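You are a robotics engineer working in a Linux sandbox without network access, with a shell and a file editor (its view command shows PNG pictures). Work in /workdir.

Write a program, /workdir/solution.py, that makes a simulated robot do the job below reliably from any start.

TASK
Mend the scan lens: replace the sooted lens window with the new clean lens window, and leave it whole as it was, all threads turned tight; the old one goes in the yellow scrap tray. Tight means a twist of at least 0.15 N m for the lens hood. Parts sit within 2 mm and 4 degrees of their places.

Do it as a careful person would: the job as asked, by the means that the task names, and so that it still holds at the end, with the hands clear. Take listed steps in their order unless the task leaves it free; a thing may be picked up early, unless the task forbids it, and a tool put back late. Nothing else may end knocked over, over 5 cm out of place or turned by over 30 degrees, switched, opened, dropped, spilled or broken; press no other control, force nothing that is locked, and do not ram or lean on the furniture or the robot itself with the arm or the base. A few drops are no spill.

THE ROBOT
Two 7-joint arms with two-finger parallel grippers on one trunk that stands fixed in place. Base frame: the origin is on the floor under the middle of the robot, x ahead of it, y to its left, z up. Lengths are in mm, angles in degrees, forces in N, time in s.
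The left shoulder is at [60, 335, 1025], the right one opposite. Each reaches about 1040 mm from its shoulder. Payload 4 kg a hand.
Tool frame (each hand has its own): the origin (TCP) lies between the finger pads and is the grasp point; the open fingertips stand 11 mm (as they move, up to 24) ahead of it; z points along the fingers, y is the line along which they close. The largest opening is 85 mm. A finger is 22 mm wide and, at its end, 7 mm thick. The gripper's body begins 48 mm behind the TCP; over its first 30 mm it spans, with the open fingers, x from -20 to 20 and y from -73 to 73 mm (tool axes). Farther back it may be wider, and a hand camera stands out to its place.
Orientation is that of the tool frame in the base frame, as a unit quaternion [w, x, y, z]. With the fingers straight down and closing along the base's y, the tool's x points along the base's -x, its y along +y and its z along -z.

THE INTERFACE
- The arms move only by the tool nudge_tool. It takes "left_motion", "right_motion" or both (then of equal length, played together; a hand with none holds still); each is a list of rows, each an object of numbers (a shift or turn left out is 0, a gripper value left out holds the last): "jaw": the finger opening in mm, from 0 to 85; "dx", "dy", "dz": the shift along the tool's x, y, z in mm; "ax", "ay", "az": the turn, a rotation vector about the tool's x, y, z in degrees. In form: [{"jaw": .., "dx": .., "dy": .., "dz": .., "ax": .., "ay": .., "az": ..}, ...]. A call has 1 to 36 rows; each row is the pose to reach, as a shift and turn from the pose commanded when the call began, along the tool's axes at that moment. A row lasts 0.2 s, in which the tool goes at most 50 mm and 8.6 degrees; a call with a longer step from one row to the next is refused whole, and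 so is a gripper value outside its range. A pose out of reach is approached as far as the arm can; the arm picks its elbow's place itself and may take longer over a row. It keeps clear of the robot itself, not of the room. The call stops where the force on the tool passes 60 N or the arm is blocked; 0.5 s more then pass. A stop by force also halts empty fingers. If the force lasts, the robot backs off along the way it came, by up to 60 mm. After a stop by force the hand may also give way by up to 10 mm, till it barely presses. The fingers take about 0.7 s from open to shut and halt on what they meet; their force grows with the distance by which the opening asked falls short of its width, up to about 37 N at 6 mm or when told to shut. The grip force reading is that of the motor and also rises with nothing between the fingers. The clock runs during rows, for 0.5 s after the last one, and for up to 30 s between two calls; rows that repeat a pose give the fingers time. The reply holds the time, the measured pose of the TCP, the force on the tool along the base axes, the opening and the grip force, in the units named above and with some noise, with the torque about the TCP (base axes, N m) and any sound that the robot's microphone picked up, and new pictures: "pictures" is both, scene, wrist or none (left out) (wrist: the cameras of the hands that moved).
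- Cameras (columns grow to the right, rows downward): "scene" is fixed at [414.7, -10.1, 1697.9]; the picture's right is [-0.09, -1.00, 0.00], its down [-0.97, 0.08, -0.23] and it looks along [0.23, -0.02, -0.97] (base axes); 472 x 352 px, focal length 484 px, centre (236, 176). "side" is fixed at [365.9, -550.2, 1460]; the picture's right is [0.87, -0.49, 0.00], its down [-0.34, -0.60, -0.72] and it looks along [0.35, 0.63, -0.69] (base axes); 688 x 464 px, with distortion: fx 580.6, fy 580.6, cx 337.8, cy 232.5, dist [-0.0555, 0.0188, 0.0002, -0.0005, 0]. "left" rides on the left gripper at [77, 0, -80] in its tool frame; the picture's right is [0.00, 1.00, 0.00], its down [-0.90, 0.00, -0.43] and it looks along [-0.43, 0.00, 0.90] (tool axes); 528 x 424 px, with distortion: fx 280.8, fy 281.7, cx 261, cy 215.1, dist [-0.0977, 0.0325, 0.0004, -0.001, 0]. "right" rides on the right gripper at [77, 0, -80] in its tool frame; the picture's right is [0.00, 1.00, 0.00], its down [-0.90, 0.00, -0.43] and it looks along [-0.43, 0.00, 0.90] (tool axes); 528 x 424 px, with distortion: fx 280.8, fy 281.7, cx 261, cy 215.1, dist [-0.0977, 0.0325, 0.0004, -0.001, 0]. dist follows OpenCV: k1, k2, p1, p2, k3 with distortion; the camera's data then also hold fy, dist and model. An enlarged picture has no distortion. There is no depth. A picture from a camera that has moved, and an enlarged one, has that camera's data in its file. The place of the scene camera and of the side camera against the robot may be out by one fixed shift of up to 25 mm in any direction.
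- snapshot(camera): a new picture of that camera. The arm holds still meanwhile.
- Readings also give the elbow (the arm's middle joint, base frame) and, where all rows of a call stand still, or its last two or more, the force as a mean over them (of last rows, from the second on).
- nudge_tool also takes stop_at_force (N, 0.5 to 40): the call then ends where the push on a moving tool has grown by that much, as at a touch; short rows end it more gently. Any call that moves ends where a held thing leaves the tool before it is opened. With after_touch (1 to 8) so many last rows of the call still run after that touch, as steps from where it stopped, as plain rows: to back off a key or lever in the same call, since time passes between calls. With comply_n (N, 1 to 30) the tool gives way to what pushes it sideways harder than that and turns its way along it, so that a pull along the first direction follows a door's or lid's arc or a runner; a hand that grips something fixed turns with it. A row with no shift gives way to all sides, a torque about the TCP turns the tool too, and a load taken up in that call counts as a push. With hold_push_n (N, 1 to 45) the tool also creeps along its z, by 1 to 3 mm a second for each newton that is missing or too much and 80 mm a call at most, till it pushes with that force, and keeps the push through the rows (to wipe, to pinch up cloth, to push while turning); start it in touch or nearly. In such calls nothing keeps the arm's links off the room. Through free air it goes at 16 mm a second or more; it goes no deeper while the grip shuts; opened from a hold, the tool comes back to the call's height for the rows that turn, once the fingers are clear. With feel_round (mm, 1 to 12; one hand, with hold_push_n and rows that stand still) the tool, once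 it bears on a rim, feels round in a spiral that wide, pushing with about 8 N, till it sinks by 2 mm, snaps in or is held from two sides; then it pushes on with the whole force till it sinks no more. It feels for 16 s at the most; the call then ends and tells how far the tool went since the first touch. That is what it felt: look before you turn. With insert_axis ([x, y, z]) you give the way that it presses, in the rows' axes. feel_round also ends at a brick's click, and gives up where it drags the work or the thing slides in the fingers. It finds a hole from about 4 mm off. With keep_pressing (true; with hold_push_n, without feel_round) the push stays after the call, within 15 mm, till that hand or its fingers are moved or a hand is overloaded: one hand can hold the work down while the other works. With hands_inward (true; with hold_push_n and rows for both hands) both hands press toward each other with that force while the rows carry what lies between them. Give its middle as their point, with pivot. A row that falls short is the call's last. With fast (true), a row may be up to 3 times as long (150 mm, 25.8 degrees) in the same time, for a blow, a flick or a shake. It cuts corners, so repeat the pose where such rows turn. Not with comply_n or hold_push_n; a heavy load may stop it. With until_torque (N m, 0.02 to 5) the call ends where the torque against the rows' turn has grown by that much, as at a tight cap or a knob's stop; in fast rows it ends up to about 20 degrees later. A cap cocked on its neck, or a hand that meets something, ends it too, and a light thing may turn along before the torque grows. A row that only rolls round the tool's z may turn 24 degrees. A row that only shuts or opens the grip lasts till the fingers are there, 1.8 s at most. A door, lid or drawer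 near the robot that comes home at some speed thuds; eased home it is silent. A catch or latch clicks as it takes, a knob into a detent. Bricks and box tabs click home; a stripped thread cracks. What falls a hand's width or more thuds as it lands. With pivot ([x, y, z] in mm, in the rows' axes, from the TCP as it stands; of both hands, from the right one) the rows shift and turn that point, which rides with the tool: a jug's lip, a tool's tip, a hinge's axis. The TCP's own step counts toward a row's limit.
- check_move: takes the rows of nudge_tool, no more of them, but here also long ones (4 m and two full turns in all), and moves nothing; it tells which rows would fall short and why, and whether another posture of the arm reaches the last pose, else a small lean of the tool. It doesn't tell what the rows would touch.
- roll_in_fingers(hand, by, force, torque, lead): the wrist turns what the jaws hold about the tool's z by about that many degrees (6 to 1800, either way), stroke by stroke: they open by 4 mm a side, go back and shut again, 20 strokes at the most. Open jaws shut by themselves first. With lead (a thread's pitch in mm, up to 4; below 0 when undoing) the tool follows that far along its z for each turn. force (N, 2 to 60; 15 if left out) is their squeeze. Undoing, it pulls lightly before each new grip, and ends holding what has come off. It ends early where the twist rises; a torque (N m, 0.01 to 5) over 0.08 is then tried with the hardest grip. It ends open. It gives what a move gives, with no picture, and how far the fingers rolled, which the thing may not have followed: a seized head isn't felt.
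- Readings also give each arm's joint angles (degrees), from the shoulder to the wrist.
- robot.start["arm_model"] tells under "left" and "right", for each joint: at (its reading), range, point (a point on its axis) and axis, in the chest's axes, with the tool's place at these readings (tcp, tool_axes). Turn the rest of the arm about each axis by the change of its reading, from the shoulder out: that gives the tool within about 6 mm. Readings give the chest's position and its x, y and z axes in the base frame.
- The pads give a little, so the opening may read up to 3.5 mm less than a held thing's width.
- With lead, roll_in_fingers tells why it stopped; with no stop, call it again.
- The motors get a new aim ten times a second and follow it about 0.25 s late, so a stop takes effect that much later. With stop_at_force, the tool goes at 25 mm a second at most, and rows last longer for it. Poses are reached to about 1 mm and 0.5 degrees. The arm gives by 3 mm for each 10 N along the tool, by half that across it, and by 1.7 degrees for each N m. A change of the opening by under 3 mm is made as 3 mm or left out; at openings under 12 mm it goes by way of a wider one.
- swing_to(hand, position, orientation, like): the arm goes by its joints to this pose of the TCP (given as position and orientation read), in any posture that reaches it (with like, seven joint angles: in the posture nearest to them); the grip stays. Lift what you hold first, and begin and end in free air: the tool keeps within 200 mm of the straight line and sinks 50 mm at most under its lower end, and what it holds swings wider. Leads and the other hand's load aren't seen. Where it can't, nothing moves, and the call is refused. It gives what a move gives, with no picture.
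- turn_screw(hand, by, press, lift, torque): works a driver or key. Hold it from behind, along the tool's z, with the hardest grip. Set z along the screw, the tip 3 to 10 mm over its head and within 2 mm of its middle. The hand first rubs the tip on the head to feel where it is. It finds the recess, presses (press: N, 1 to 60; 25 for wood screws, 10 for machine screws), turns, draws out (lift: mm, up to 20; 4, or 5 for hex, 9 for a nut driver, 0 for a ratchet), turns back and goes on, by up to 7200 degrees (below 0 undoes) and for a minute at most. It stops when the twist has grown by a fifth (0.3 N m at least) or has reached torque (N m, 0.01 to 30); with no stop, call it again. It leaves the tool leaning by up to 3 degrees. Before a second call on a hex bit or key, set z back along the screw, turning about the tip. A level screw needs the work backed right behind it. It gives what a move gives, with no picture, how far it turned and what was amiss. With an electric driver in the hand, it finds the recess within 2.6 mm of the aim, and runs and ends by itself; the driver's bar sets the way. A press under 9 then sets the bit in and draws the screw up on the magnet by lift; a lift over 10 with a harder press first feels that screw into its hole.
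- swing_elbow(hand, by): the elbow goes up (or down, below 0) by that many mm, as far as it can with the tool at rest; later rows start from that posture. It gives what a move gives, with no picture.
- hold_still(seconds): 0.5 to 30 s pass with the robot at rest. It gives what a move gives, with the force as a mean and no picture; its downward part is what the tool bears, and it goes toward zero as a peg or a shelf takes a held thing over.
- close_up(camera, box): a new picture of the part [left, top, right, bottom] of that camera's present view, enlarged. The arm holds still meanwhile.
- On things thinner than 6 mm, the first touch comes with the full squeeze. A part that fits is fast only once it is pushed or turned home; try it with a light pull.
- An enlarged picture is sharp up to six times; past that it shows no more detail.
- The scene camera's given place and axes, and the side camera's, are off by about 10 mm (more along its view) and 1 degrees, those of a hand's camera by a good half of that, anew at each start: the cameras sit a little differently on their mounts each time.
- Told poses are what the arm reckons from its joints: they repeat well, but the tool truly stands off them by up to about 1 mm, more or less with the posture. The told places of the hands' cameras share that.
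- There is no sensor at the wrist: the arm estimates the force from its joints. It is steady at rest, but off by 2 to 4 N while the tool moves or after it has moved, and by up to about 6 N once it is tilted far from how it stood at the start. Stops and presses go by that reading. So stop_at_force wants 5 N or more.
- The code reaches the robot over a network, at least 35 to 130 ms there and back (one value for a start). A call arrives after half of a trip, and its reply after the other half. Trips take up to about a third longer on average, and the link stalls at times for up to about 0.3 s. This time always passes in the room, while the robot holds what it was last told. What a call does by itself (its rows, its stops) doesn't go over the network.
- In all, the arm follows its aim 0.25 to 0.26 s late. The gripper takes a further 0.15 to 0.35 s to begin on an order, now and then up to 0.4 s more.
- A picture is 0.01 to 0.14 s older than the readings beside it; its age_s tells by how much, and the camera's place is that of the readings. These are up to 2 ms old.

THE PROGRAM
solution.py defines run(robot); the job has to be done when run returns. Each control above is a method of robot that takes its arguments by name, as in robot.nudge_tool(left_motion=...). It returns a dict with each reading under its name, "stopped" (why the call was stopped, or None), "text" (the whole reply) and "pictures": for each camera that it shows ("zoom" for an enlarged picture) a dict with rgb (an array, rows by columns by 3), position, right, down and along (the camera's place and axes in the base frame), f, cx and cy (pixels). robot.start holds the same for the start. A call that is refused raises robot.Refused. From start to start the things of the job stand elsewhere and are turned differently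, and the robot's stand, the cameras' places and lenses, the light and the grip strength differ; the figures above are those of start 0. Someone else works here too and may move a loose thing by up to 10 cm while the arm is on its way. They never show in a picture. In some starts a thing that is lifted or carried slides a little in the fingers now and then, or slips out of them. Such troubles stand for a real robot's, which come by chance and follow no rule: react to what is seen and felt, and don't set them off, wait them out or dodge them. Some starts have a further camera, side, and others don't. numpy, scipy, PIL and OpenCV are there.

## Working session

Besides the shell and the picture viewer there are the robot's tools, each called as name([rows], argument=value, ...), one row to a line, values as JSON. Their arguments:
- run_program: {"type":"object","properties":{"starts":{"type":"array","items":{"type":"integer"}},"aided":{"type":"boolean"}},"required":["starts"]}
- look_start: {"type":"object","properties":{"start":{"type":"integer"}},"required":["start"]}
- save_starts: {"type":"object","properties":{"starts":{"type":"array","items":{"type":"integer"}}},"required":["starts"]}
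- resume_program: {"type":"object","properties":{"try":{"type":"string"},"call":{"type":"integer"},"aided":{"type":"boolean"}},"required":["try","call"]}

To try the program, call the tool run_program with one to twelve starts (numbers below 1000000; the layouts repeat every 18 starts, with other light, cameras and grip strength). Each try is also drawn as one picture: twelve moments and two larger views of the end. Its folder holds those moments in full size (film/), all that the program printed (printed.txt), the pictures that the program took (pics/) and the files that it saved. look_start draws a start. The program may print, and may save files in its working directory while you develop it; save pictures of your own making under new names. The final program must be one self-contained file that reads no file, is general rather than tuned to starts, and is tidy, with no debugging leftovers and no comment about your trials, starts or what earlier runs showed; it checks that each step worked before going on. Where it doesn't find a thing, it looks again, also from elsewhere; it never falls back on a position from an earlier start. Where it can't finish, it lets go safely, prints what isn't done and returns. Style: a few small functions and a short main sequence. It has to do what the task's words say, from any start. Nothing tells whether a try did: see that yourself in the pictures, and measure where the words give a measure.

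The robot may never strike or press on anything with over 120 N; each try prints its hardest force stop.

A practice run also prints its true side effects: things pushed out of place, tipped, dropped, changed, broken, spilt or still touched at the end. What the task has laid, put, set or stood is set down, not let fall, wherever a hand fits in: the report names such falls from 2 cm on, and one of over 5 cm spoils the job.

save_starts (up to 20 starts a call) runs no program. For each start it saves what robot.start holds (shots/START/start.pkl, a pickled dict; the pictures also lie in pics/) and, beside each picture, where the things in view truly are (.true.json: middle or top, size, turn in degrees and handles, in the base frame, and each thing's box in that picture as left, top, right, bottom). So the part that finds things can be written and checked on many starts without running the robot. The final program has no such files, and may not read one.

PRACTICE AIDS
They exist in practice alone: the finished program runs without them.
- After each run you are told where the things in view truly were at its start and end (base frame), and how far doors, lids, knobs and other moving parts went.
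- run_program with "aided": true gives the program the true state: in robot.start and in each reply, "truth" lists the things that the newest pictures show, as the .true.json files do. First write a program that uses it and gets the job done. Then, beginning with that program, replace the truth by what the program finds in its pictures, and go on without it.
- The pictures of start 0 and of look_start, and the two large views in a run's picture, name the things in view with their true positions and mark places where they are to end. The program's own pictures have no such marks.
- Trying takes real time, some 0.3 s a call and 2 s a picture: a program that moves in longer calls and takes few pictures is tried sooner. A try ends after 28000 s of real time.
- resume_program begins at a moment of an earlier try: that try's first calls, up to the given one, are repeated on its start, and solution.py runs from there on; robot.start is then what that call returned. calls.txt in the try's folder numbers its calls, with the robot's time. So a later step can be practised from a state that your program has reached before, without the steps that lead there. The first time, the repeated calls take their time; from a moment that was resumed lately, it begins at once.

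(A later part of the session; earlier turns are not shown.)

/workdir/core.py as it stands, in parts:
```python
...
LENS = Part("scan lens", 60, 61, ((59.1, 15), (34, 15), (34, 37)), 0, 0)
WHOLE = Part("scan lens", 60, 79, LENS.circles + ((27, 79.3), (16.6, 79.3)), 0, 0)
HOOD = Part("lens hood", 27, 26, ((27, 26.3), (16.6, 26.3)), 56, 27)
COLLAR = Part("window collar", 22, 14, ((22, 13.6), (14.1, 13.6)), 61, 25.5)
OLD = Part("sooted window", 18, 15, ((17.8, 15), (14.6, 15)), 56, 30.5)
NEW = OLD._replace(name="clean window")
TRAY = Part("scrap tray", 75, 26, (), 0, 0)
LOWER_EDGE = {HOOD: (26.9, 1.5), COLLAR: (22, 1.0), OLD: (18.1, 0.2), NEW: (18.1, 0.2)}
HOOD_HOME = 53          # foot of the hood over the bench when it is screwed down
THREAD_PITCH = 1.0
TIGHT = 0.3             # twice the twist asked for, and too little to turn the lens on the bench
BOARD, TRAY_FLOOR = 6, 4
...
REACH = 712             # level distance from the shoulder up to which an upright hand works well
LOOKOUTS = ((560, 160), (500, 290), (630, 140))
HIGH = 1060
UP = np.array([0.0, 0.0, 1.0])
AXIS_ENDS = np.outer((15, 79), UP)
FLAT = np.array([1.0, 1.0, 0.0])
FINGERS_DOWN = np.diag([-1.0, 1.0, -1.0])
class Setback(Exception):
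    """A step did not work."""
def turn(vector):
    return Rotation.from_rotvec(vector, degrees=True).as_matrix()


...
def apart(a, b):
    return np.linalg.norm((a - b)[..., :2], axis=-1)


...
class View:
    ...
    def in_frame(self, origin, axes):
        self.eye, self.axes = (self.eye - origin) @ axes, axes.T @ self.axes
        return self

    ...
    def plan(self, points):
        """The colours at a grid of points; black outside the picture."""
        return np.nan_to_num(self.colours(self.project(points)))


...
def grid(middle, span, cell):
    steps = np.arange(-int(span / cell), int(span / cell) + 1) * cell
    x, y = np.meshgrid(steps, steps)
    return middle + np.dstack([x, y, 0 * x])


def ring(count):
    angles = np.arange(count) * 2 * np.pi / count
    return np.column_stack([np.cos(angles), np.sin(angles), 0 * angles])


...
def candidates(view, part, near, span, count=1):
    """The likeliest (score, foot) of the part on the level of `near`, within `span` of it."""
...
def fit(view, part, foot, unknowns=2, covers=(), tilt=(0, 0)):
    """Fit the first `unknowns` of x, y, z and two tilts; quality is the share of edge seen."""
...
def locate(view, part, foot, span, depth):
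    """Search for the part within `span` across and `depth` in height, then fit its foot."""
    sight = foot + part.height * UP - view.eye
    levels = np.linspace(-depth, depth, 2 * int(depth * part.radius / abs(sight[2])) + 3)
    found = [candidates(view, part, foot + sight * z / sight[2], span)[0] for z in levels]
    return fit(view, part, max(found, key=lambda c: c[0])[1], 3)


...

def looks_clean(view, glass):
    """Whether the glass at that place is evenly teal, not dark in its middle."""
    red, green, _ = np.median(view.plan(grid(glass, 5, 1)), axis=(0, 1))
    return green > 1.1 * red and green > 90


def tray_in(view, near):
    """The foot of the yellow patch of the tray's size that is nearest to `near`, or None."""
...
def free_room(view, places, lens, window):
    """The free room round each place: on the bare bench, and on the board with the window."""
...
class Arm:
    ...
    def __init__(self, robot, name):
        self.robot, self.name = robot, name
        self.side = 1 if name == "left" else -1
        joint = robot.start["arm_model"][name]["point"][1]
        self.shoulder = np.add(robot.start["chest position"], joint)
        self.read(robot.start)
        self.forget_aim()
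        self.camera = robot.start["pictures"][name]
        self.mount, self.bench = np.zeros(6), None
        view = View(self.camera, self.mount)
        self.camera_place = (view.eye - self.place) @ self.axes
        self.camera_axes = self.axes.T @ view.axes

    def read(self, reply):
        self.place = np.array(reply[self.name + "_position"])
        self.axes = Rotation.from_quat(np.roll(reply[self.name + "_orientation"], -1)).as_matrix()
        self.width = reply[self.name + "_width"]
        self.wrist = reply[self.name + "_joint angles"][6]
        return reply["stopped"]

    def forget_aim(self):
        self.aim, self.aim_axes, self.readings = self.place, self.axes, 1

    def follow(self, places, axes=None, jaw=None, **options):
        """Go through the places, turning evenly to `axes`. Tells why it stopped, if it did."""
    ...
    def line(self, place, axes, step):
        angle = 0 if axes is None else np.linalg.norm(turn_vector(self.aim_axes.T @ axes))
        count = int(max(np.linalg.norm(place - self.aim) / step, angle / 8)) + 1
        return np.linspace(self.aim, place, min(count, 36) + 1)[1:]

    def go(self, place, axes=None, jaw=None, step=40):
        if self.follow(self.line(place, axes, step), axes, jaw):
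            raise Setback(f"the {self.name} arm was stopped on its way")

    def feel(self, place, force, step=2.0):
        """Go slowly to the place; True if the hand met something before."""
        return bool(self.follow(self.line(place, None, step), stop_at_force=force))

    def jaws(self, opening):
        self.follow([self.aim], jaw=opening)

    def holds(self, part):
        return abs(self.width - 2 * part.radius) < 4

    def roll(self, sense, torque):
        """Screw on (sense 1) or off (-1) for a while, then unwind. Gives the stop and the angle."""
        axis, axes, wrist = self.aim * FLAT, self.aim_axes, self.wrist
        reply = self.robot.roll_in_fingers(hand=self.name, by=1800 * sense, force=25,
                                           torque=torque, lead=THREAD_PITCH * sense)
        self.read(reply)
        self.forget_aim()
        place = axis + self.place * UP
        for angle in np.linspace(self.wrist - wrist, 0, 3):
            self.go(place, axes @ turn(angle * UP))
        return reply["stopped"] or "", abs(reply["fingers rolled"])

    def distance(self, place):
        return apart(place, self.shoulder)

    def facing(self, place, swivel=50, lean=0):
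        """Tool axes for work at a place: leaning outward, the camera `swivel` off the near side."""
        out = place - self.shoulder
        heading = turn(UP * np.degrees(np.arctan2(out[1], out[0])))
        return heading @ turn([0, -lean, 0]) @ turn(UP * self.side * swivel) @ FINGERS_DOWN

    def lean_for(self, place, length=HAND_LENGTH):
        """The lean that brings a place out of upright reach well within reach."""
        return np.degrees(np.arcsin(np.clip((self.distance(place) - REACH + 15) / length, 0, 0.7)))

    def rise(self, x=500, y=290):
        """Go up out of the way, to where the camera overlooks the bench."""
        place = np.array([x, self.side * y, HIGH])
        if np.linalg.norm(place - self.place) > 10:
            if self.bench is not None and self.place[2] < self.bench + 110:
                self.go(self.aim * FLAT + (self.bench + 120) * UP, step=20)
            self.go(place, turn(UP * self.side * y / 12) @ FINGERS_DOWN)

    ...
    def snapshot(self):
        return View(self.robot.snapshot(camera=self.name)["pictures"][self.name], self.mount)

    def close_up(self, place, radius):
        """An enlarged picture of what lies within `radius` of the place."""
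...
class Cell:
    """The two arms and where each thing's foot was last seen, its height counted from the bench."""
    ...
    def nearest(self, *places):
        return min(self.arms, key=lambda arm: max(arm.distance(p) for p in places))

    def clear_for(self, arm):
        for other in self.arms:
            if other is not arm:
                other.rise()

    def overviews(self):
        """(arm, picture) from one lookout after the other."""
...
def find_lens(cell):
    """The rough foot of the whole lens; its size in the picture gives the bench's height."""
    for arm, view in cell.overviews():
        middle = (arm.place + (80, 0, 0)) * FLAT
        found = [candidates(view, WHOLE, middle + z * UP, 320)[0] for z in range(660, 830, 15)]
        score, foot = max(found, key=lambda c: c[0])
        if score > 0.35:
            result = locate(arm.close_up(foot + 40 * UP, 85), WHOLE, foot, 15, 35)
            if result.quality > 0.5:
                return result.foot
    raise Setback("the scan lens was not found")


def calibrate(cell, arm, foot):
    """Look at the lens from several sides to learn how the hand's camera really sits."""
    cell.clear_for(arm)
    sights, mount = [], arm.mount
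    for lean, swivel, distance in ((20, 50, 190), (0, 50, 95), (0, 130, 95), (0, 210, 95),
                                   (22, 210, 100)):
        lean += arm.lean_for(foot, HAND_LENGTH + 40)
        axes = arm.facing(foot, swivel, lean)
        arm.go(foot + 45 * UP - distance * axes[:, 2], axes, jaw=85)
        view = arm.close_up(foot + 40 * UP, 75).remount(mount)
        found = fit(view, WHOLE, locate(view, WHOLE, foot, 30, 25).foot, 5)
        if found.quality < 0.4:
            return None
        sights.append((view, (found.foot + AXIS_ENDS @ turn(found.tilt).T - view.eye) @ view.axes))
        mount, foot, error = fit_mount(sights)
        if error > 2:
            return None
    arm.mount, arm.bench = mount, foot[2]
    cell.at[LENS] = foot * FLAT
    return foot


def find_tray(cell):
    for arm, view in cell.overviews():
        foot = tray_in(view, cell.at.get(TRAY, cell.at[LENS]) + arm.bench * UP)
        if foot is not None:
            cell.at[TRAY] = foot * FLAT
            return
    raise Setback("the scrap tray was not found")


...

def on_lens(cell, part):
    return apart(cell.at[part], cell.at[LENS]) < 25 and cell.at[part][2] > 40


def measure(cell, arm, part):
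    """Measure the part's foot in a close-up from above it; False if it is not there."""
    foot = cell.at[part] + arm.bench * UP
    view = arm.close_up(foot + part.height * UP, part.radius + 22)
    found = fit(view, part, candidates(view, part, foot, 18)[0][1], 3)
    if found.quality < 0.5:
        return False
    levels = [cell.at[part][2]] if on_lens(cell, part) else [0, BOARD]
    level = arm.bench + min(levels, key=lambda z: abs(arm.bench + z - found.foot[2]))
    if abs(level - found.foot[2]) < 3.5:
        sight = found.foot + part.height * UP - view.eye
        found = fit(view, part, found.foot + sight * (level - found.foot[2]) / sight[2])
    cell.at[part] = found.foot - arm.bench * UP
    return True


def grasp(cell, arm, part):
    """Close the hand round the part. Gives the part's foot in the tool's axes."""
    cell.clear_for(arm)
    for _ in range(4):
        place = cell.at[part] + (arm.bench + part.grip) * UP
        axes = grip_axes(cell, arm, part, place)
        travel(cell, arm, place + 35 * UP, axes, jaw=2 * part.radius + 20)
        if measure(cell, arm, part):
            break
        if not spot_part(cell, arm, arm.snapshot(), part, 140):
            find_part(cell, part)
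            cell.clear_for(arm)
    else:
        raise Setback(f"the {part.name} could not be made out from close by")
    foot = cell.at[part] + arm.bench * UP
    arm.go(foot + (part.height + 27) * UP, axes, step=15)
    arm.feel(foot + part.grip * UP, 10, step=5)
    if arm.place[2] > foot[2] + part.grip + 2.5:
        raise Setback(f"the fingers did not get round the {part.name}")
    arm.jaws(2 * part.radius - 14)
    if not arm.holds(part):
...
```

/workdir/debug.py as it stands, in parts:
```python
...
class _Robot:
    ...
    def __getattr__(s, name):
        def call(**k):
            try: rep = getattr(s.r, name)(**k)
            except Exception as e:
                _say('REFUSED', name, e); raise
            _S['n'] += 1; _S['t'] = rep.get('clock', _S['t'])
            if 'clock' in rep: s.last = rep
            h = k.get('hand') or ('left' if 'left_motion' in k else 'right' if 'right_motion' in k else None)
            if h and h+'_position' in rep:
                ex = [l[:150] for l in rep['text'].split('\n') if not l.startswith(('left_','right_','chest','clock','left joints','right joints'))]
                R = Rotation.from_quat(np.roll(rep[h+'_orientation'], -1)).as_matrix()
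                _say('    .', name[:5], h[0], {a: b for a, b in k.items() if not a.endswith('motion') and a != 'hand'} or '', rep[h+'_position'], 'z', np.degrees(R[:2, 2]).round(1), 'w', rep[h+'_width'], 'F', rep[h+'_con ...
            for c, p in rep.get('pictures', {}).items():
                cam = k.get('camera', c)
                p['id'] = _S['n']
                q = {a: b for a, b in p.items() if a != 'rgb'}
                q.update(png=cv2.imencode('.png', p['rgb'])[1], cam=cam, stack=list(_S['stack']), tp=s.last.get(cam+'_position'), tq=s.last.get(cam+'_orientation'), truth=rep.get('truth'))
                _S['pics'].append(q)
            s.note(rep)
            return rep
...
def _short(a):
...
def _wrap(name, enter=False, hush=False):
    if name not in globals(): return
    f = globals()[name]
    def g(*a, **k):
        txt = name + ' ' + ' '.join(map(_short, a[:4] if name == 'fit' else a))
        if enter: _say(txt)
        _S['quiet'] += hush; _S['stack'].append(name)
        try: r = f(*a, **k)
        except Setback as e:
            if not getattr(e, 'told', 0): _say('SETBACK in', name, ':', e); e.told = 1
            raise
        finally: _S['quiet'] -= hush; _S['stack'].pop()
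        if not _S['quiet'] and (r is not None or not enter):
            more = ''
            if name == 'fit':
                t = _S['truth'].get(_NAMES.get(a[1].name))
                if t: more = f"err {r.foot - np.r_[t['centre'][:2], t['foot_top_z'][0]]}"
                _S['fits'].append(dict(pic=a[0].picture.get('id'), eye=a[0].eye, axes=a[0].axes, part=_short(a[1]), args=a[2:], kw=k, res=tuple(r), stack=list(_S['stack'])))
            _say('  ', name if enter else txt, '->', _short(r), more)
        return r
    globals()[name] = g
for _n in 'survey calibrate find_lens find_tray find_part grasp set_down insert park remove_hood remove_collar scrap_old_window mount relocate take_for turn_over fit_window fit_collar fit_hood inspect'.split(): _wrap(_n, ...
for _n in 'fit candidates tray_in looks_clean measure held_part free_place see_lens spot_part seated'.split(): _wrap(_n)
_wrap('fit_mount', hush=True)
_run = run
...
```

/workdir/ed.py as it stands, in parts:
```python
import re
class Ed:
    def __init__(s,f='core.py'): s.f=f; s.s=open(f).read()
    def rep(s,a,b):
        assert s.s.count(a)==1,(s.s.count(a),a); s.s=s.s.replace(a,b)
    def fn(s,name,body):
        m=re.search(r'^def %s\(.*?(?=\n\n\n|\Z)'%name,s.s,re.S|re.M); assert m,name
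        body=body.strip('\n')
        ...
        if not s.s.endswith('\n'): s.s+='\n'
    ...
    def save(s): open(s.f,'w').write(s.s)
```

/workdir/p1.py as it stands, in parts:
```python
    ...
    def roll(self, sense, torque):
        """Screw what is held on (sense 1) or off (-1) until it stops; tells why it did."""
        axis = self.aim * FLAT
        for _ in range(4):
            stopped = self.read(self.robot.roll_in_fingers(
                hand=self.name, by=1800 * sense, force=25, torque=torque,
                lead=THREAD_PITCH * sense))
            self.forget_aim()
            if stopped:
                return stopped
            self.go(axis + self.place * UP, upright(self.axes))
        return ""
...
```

View /tmp/m.png

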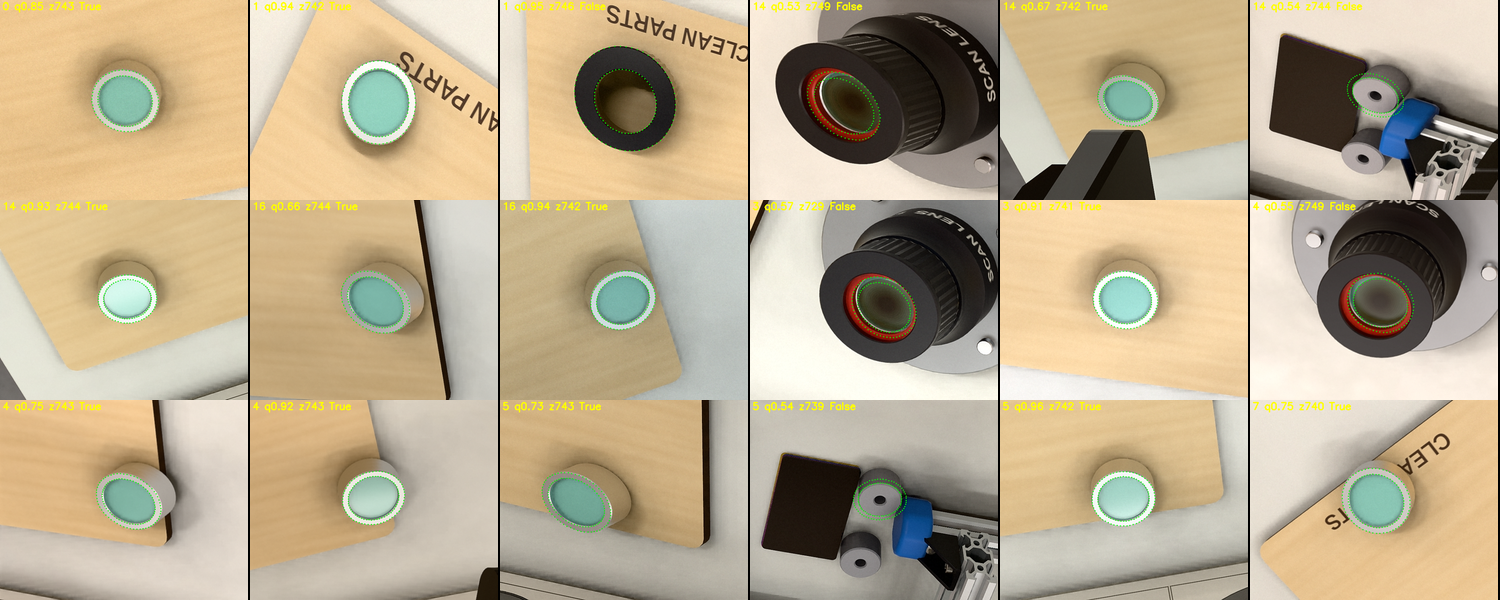

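```bash
cd /workdir && cat > p5.py <<'EOF'
from ed import Ed
e=Ed('core.py')
e.fn('looks_clean','''
def looks_like(view, part, foot):
    """Whether the colour agrees: a red collar, a black hood, glass that is teal only if clean."""
    radius = 3 if part in (OLD, NEW) else part.radius - 4
    red, green, _ = np.median(view.plan(foot + part.height * UP + radius * ring(24)[None])[0], 0)
    if part == COLLAR:
        return red > 1.4 * green
    if part == HOOD:
        return max(red, green) < 140
    return (green > 1.1 * red and green > 90) == (part == NEW)
''')
e.rep('''HIGH = 1060
''','''HIGH = 1060
SEEN = 0.62             # share of a part's edges that has to show in the picture
TOUCH = 7
''')
e.rep('self.mount, self.bench = np.zeros(6), None','self.mount, self.bench, self.part = np.zeros(6), None, None')
e.rep('''        return reply["stopped"] or "", abs(reply["fingers rolled"])''','''        return stopped or ""''')
e.rep('''        reply = self.robot.roll_in_fingers(hand=self.name, by=1800 * sense, force=25,
                                           torque=torque, lead=THREAD_PITCH * sense)
        self.read(reply)
''','''        stopped = self.read(self.robot.roll_in_fingers(
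            hand=self.name, by=1800 * sense, force=25, torque=torque, lead=THREAD_PITCH * sense))
''')
e.rep('Gives the stop and the angle.','Tells why it stopped.')
e.rep('if result.quality > 0.5:','if result.quality > SEEN:')
e.rep('''        if found.quality < 0.4:
            return None''','''        if found.quality < SEEN:
            return None''')
i=e.s.index('def find_tray(')
e.s=e.s[:i]+'''def on_lens(cell, part):
    return apart(cell.at[part], cell.at[LENS]) < 30 and cell.at[part][2] > 40


def see_lens(cell, arm, near, covers=()):
    """Measure the lens's foot in a close-up; what sits on the lens has moved with it."""
    foot = near + arm.bench * UP
    view = arm.close_up(foot + 20 * UP, 75)
    found = fit(view, LENS, candidates(view, LENS, foot, 15)[0][1],
                covers=[(28, foot + z * UP) for z in (50, 62, 75)] + list(covers))
    if found.quality < SEEN:
        return False
    shift = found.foot * FLAT - cell.at[LENS]
    for part in [p for p in cell.at if p == LENS or on_lens(cell, p)]:
        cell.at[part] = cell.at[part] + shift
    return True


def find_lens_again(cell):
    for arm, view in cell.overviews():
        _, foot = candidates(view, LENS, cell.at[LENS] + arm.bench * UP, 150)[0]
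        if see_lens(cell, arm, foot * FLAT):
            return
    raise Setback("the scan lens was not found again")


def find_tray(cell):
    for arm, view in cell.overviews():
        foot = tray_in(view, cell.at.get(TRAY, cell.at[LENS]) + arm.bench * UP)
        if foot is not None:
            cell.at[TRAY] = foot * FLAT
            return
    raise Setback("the scrap tray was not found")


def measure(arm, part, near):
    """The part's pose in a close-up of that place, its height counted from the bench, or None."""
    foot = near + arm.bench * UP
    view = arm.close_up(foot + part.height * UP, part.radius + 22)
    found = fit(view, part, locate(view, part, foot, 18, 10).foot, 5)
    if found.quality < SEEN or abs(found.foot[2] - foot[2]) > 20:
        return None
    return found._replace(foot=found.foot - arm.bench * UP)


def find_part(cell, part):
    """Look over the bench and the top of the lens, checking each likely place in a close-up."""
    others = [p for other, p in cell.at.items() if other not in (part, TRAY) and p[2] < 40]
    for arm, view in cell.overviews():
        lens = cell.at[LENS] + arm.bench * UP
        for score, foot in (candidates(view, part, lens + BOARD / 2 * UP, 420, 6)
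                            + candidates(view, part, lens + part.seat * UP, 25)):
            near = foot - arm.bench * UP
            taken = any(np.linalg.norm(near - p) < 25 for p in others)
            if score > 0.3 and not taken and looks_like(view, part, foot):
                found = measure(arm, part, near)
                if found:
                    cell.at[part] = found.foot
                    return True
    return False


def survey(cell):
    """Calibrate both cameras; find the lens, the tray, the clean window and the bare places."""
    foot = None
    for arm in cell.arms:
        for _ in range(3):
            foot = calibrate(cell, arm, find_lens(cell) if foot is None else foot)
            if foot is not None:
                break
        else:
            raise Setback(f"the {arm.name} camera could not be calibrated")
    for part, height in ((HOOD, HOOD_HOME), (COLLAR, COLLAR.seat), (OLD, OLD.seat)):
        cell.at[part] = cell.at[LENS] + height * UP
    find_tray(cell)
    if not find_part(cell, NEW):
        raise Setback("the clean window was not found")
    places = grid(cell.at[LENS], 330, 2)
    bench, board = np.max([free_room(arm.snapshot(), places + arm.bench * UP, cell.at[LENS],
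                                     cell.at[NEW]) for arm in cell.arms], axis=0)
    places[board > bench] += BOARD * UP
    cell.places, cell.room = places, np.maximum(bench, board)


def free_place(cell, part, arms):
    """A bare place near the lens that these arms reach."""
    room = np.minimum(cell.room, 55)
    for other, place in cell.at.items():
        if other != part:
            room = np.minimum(room, apart(cell.places, place) - other.radius - 10)
    for arm in arms:
        room = room * (arm.distance(cell.places) < REACH - 10)
    score = room - 0.08 * apart(cell.places, cell.at[LENS])
    best = np.unravel_index(score.argmax(), score.shape)
    if room[best] < part.radius + 5:
        raise Setback(f"there is no room to put down the {part.name}")
    return cell.places[best]


# ---------------------------------------------------------------- handling

def travel(cell, arm, place, axes, below=45, jaw=None):
    """Go over the place, low over the bench, with what is `below` the TCP clearing the lens."""
    def lowest(points):
        clear = np.clip(WHOLE.height + 4 - 1.2 * (apart(points, cell.at[LENS]) - 80), 36, 83)
        return arm.bench + clear + below

    if arm.aim[2] < lowest(arm.aim) - 2:
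        arm.go(arm.aim * FLAT + lowest(arm.aim) * UP, step=10)
    above = place * FLAT + max(place[2], lowest(place)) * UP
    path = arm.line(above, axes, 25)
    path[:, 2] = np.maximum(path[:, 2], lowest(path))
    if arm.follow(path, axes, jaw) or np.linalg.norm(arm.place - above) > 6:
        raise Setback(f"the {arm.name} arm did not get to its place")


def grip_axes(cell, arm, part, place):
    """Upright tool axes at which the open fingers keep farthest from the other things."""
    def room(swivel):
        finger = arm.facing(place, swivel)[:, 1] * (part.radius + 20)
        gaps = [apart(place + side * finger, p) - other.radius for other, p in cell.at.items()
                for side in (1, -1) if other != part and apart(p, place) > 20]
        return min(gaps + [30]) - 0.02 * swivel

    return arm.facing(place, max(range(50, 141, 15), key=room))


def grasp(cell, arm, part):
    """Measure the part from just above it and close the hand round it."""
    cell.clear_for(arm)
    place = cell.at[part] + (arm.bench + part.grip) * UP
    axes = grip_axes(cell, arm, part, place)
    travel(cell, arm, place + 35 * UP, axes, jaw=2 * part.radius + 20)
    found = measure(arm, part, cell.at[part])
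    if not found:
        raise Setback(f"the {part.name} is not where it was")
    cell.at[part] = found.foot
    foot = found.foot + arm.bench * UP
    arm.go(foot + (part.height + 27) * UP, axes, step=15)
    arm.feel(foot + part.grip * UP, 10, step=5)
    if arm.place[2] > foot[2] + part.grip + 2.5:
        raise Setback(f"the fingers did not get round the {part.name}")
    arm.shut_on(part)


def unscrew(arm):
    """Undo the hood until a light pull lifts it."""
    for torque in (TIGHT, TIGHT, TIGHT, 1.5 * TIGHT):
        arm.roll(-1, torque)
        arm.shut_on(HOOD)
        height = arm.place[2]
        arm.go(arm.aim + 5 * UP, step=1)
        if arm.place[2] > height + 3.5:
            return
        arm.go(arm.aim - 5 * UP, step=2)
    raise Setback("the lens hood did not come off")


def pick(cell, arm, part):
    grasp(cell, arm, part)
    if part == HOOD and on_lens(cell, part):
        unscrew(arm)
    arm.part = part


def carry(cell, arm, place, axes):
    """Bring the held part over the place. Gives its foot as seen from the TCP, and its tilt."""
    part, hand = arm.part, axes @ FINGERS_DOWN
    foot = -part.grip * UP
    travel(cell, arm, place + arm.bench * UP - hand @ foot, axes, part.grip)
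    view = arm.close_up(arm.place + hand @ (foot + part.height * UP), part.radius + 18)
    if not arm.holds(part):
        raise Setback(f"the {part.name} slipped out of the fingers")
    view.in_frame(arm.place, arm.axes @ FINGERS_DOWN)
    found = fit(view, part._replace(circles=part.circles + (LOWER_EDGE[part],)),
                locate(view, part, foot, 10, 10).foot, 5)
    if found.quality < SEEN:
        return hand @ foot, 45
    return hand @ found.foot, np.degrees(np.arccos((hand @ turn(found.tilt))[2, 2]))


def let_go(arm, part):
    arm.part = None
    arm.jaws(2 * part.radius + 14)
    arm.go(arm.aim - 35 * arm.aim_axes[:, 2], step=12)


def set_down(cell, arm, place, axes):
    """Lower the held part until it stands at the place, and let go."""
    part = arm.part
    foot, tilt = carry(cell, arm, place, axes)
    rest = place + arm.bench * UP - foot
    arm.feel(rest - 5 * UP, TOUCH)
    if arm.place[2] > rest[2] + 7.5 + part.radius * np.sin(np.radians(tilt)):
        cell.room = np.minimum(cell.room, apart(cell.places, place) - 40)
        raise Setback(f"the {part.name} did not get down to its place")
    cell.at[part] = place
    let_go(arm, part)


def park(cell, arm, arms):
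    place = free_place(cell, arm.part, arms)
    set_down(cell, arm, place, grip_axes(cell, arm, arm.part, place))


def take_for(cell, part, goal):
    """Get the part into a hand that reaches the goal, by way of the bench if need be."""
    arm = cell.nearest(cell.at[part], goal)
    first, last = cell.nearest(cell.at[part]), cell.nearest(goal)
    if first is not last and max(arm.distance(cell.at[part]), arm.distance(goal)) > REACH:
        if last.distance(cell.at[part]) > REACH:
            pick(cell, first, part)
            park(cell, first, cell.arms)
        arm = last
    pick(cell, arm, part)
    return arm


def insert(cell, arm):
    """Line the held part up with the lens and lower it onto its seat."""
    part = arm.part
    foot, tilt = carry(cell, arm, cell.at[LENS], arm.facing(cell.at[LENS]))
    if tilt > 3:
        raise Setback(f"the {part.name} sits askew in the fingers")
    covers = [(part.radius + 2, arm.place + foot + z * UP) for z in (0, part.height)]
    if not see_lens(cell, arm, cell.at[LENS], covers):
        raise Setback("the scan lens is not where it was")
    rest = cell.at[LENS] + (arm.bench + part.seat) * UP - foot
    arm.go(rest * FLAT + arm.aim * UP)
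    arm.feel(rest - 1.5 * UP, TOUCH)
    if arm.place[2] > rest[2] + 1.8 and arm.holds(part):
        arm.follow([arm.aim] * 2, hold_push_n=TOUCH, feel_round=3)
        arm.forget_aim()
    if arm.place[2] > rest[2] + 1.8:
        raise Setback(f"the {part.name} did not go onto its seat")
    cell.at[part] = cell.at[LENS] + part.seat * UP
    let_go(arm, part)


def check_seat(cell, arm, part, height):
    """See that the part sits level and centred on the lens, with its foot at that height."""
    found = see_lens(cell, arm, cell.at[LENS]) and measure(arm, part, cell.at[part])
    if (not found or apart(found.foot, cell.at[LENS]) > 2 or abs(found.foot[2] - height) > 2
            or np.linalg.norm(found.tilt) > 3):
        raise Setback(f"the {part.name} does not sit in its place")


# ---------------------------------------------------------------- the job

def take_off(cell, part):
    arm = cell.nearest(cell.at[LENS])
    if on_lens(cell, part):
        pick(cell, arm, part)
        park(cell, arm, [arm])


def scrap(cell, part):
    find_tray(cell)
    arm = take_for(cell, part, cell.at[TRAY])
    place = cell.at[TRAY] + TRAY_FLOOR * UP
    set_down(cell, arm, place, arm.facing(place, lean=arm.lean_for(place)))
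    found = measure(arm, part, place)
    find_tray(cell)
    if not found or apart(found.foot, cell.at[TRAY]) > 45:
        raise Setback(f"the {part.name} does not lie in the tray")


def put_on(cell, part):
    arm = take_for(cell, part, cell.at[LENS])
    insert(cell, arm)
    check_seat(cell, arm, part, part.seat)


def screw_on(cell, part):
    put_on(cell, part)
    arm = cell.nearest(cell.at[LENS])
    grasp(cell, arm, part)
    if not any("torque asked" in arm.roll(1, TIGHT) for _ in range(4)):
        raise Setback(f"the {part.name} did not get tight")
    let_go(arm, part)
    check_seat(cell, arm, part, HOOD_HOME)


def free_hands(cell):
    """Put down what is still held, note where a lost part fell, and draw back."""
    for arm in cell.arms:
        if arm.part and arm.holds(arm.part):
            park(cell, arm, [arm])
        elif arm.part:
            cell.at[arm.part], arm.part = arm.place * FLAT, None
        elif arm.place[2] < HIGH - 10:
            arm.jaws(min(arm.width + 14, 85))
        arm.rise()


def persist(cell, step, part):
    """Do the step; after a setback, free the hands, look round and begin it anew."""
    for attempt in range(8):
        try:
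            if attempt:
                free_hands(cell)
                find_lens_again(cell)
                find_part(cell, part)
            return step(cell, part)
        except Setback as setback:
            print("Setback:", setback)
    raise Setback("too many setbacks")


def run(robot):
    cell = Cell(robot)
    steps = [(take_off, HOOD), (take_off, COLLAR), (scrap, OLD),
             (put_on, NEW), (put_on, COLLAR), (screw_on, HOOD)]
    try:
        survey(cell)
        while steps:
            persist(cell, *steps[0])
            steps.pop(0)
        print("The scan lens is mended and the sooted window lies in the scrap tray.")
    except (Setback, robot.Refused) as trouble:
        undone = [f"{step.__name__.replace('_', ' ')} the {part.name}" for step, part in steps]
        print(f"Stopped, as {trouble}. Not done: {', '.join(undone)}.")
    free_hands(cell)
'''
e.rep('''    def roll(self''','''    def shut_on(self, part):
        self.jaws(2 * part.radius - 14)
        if not self.holds(part):
            raise Setback(f"the fingers missed the {part.name}")

    def roll(self''')
e.save()
d=Ed('debug.py')
d.rep("'survey calibrate find_lens find_tray find_part grasp set_down insert park remove_hood remove_collar scrap_old_window mount relocate take_for turn_over fit_window fit_collar fit_hood inspect'","'survey calibrate find_lens find_lens_again find_tray find_part grasp set_down insert park take_off scrap put_on screw_on unscrew free_hands take_for turn_over check_seat'")
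d.rep("'fit candidates tray_in looks_clean measure held_part free_place see_lens spot_part seated'","'fit tray_in looks_like carry free_place'")
d.rep("_wrap('fit_mount', hush=True)","_wrap('fit_mount', hush=True); _wrap('locate', hush=True)")
d.rep("    globals()[name] = g","    g.__name__ = name; globals()[name] = g")
d.rep("part=_short(a[1]), args","part=_short(a[1]), obj=tuple(a[1]), args")
d.rep("if not _S['quiet'] and (r is not None or not enter):","if name != 'locate' and not _S['quiet'] and (r is not None or not enter):")
d.rep("ex = [l[:150] for","ex = [l[:230].replace('the force on the tool changed by as much as was asked','FORCE').split('; the commanded pose')[0] for")
d.save()
EOF
python3 p5.py && cat core.py debug.py > solution.py && python3 -c "import core" && python3 -m pyflakes core.py; wc -l core.py
```

```text
784 core.py
python3.13: No module named pyflakes
```

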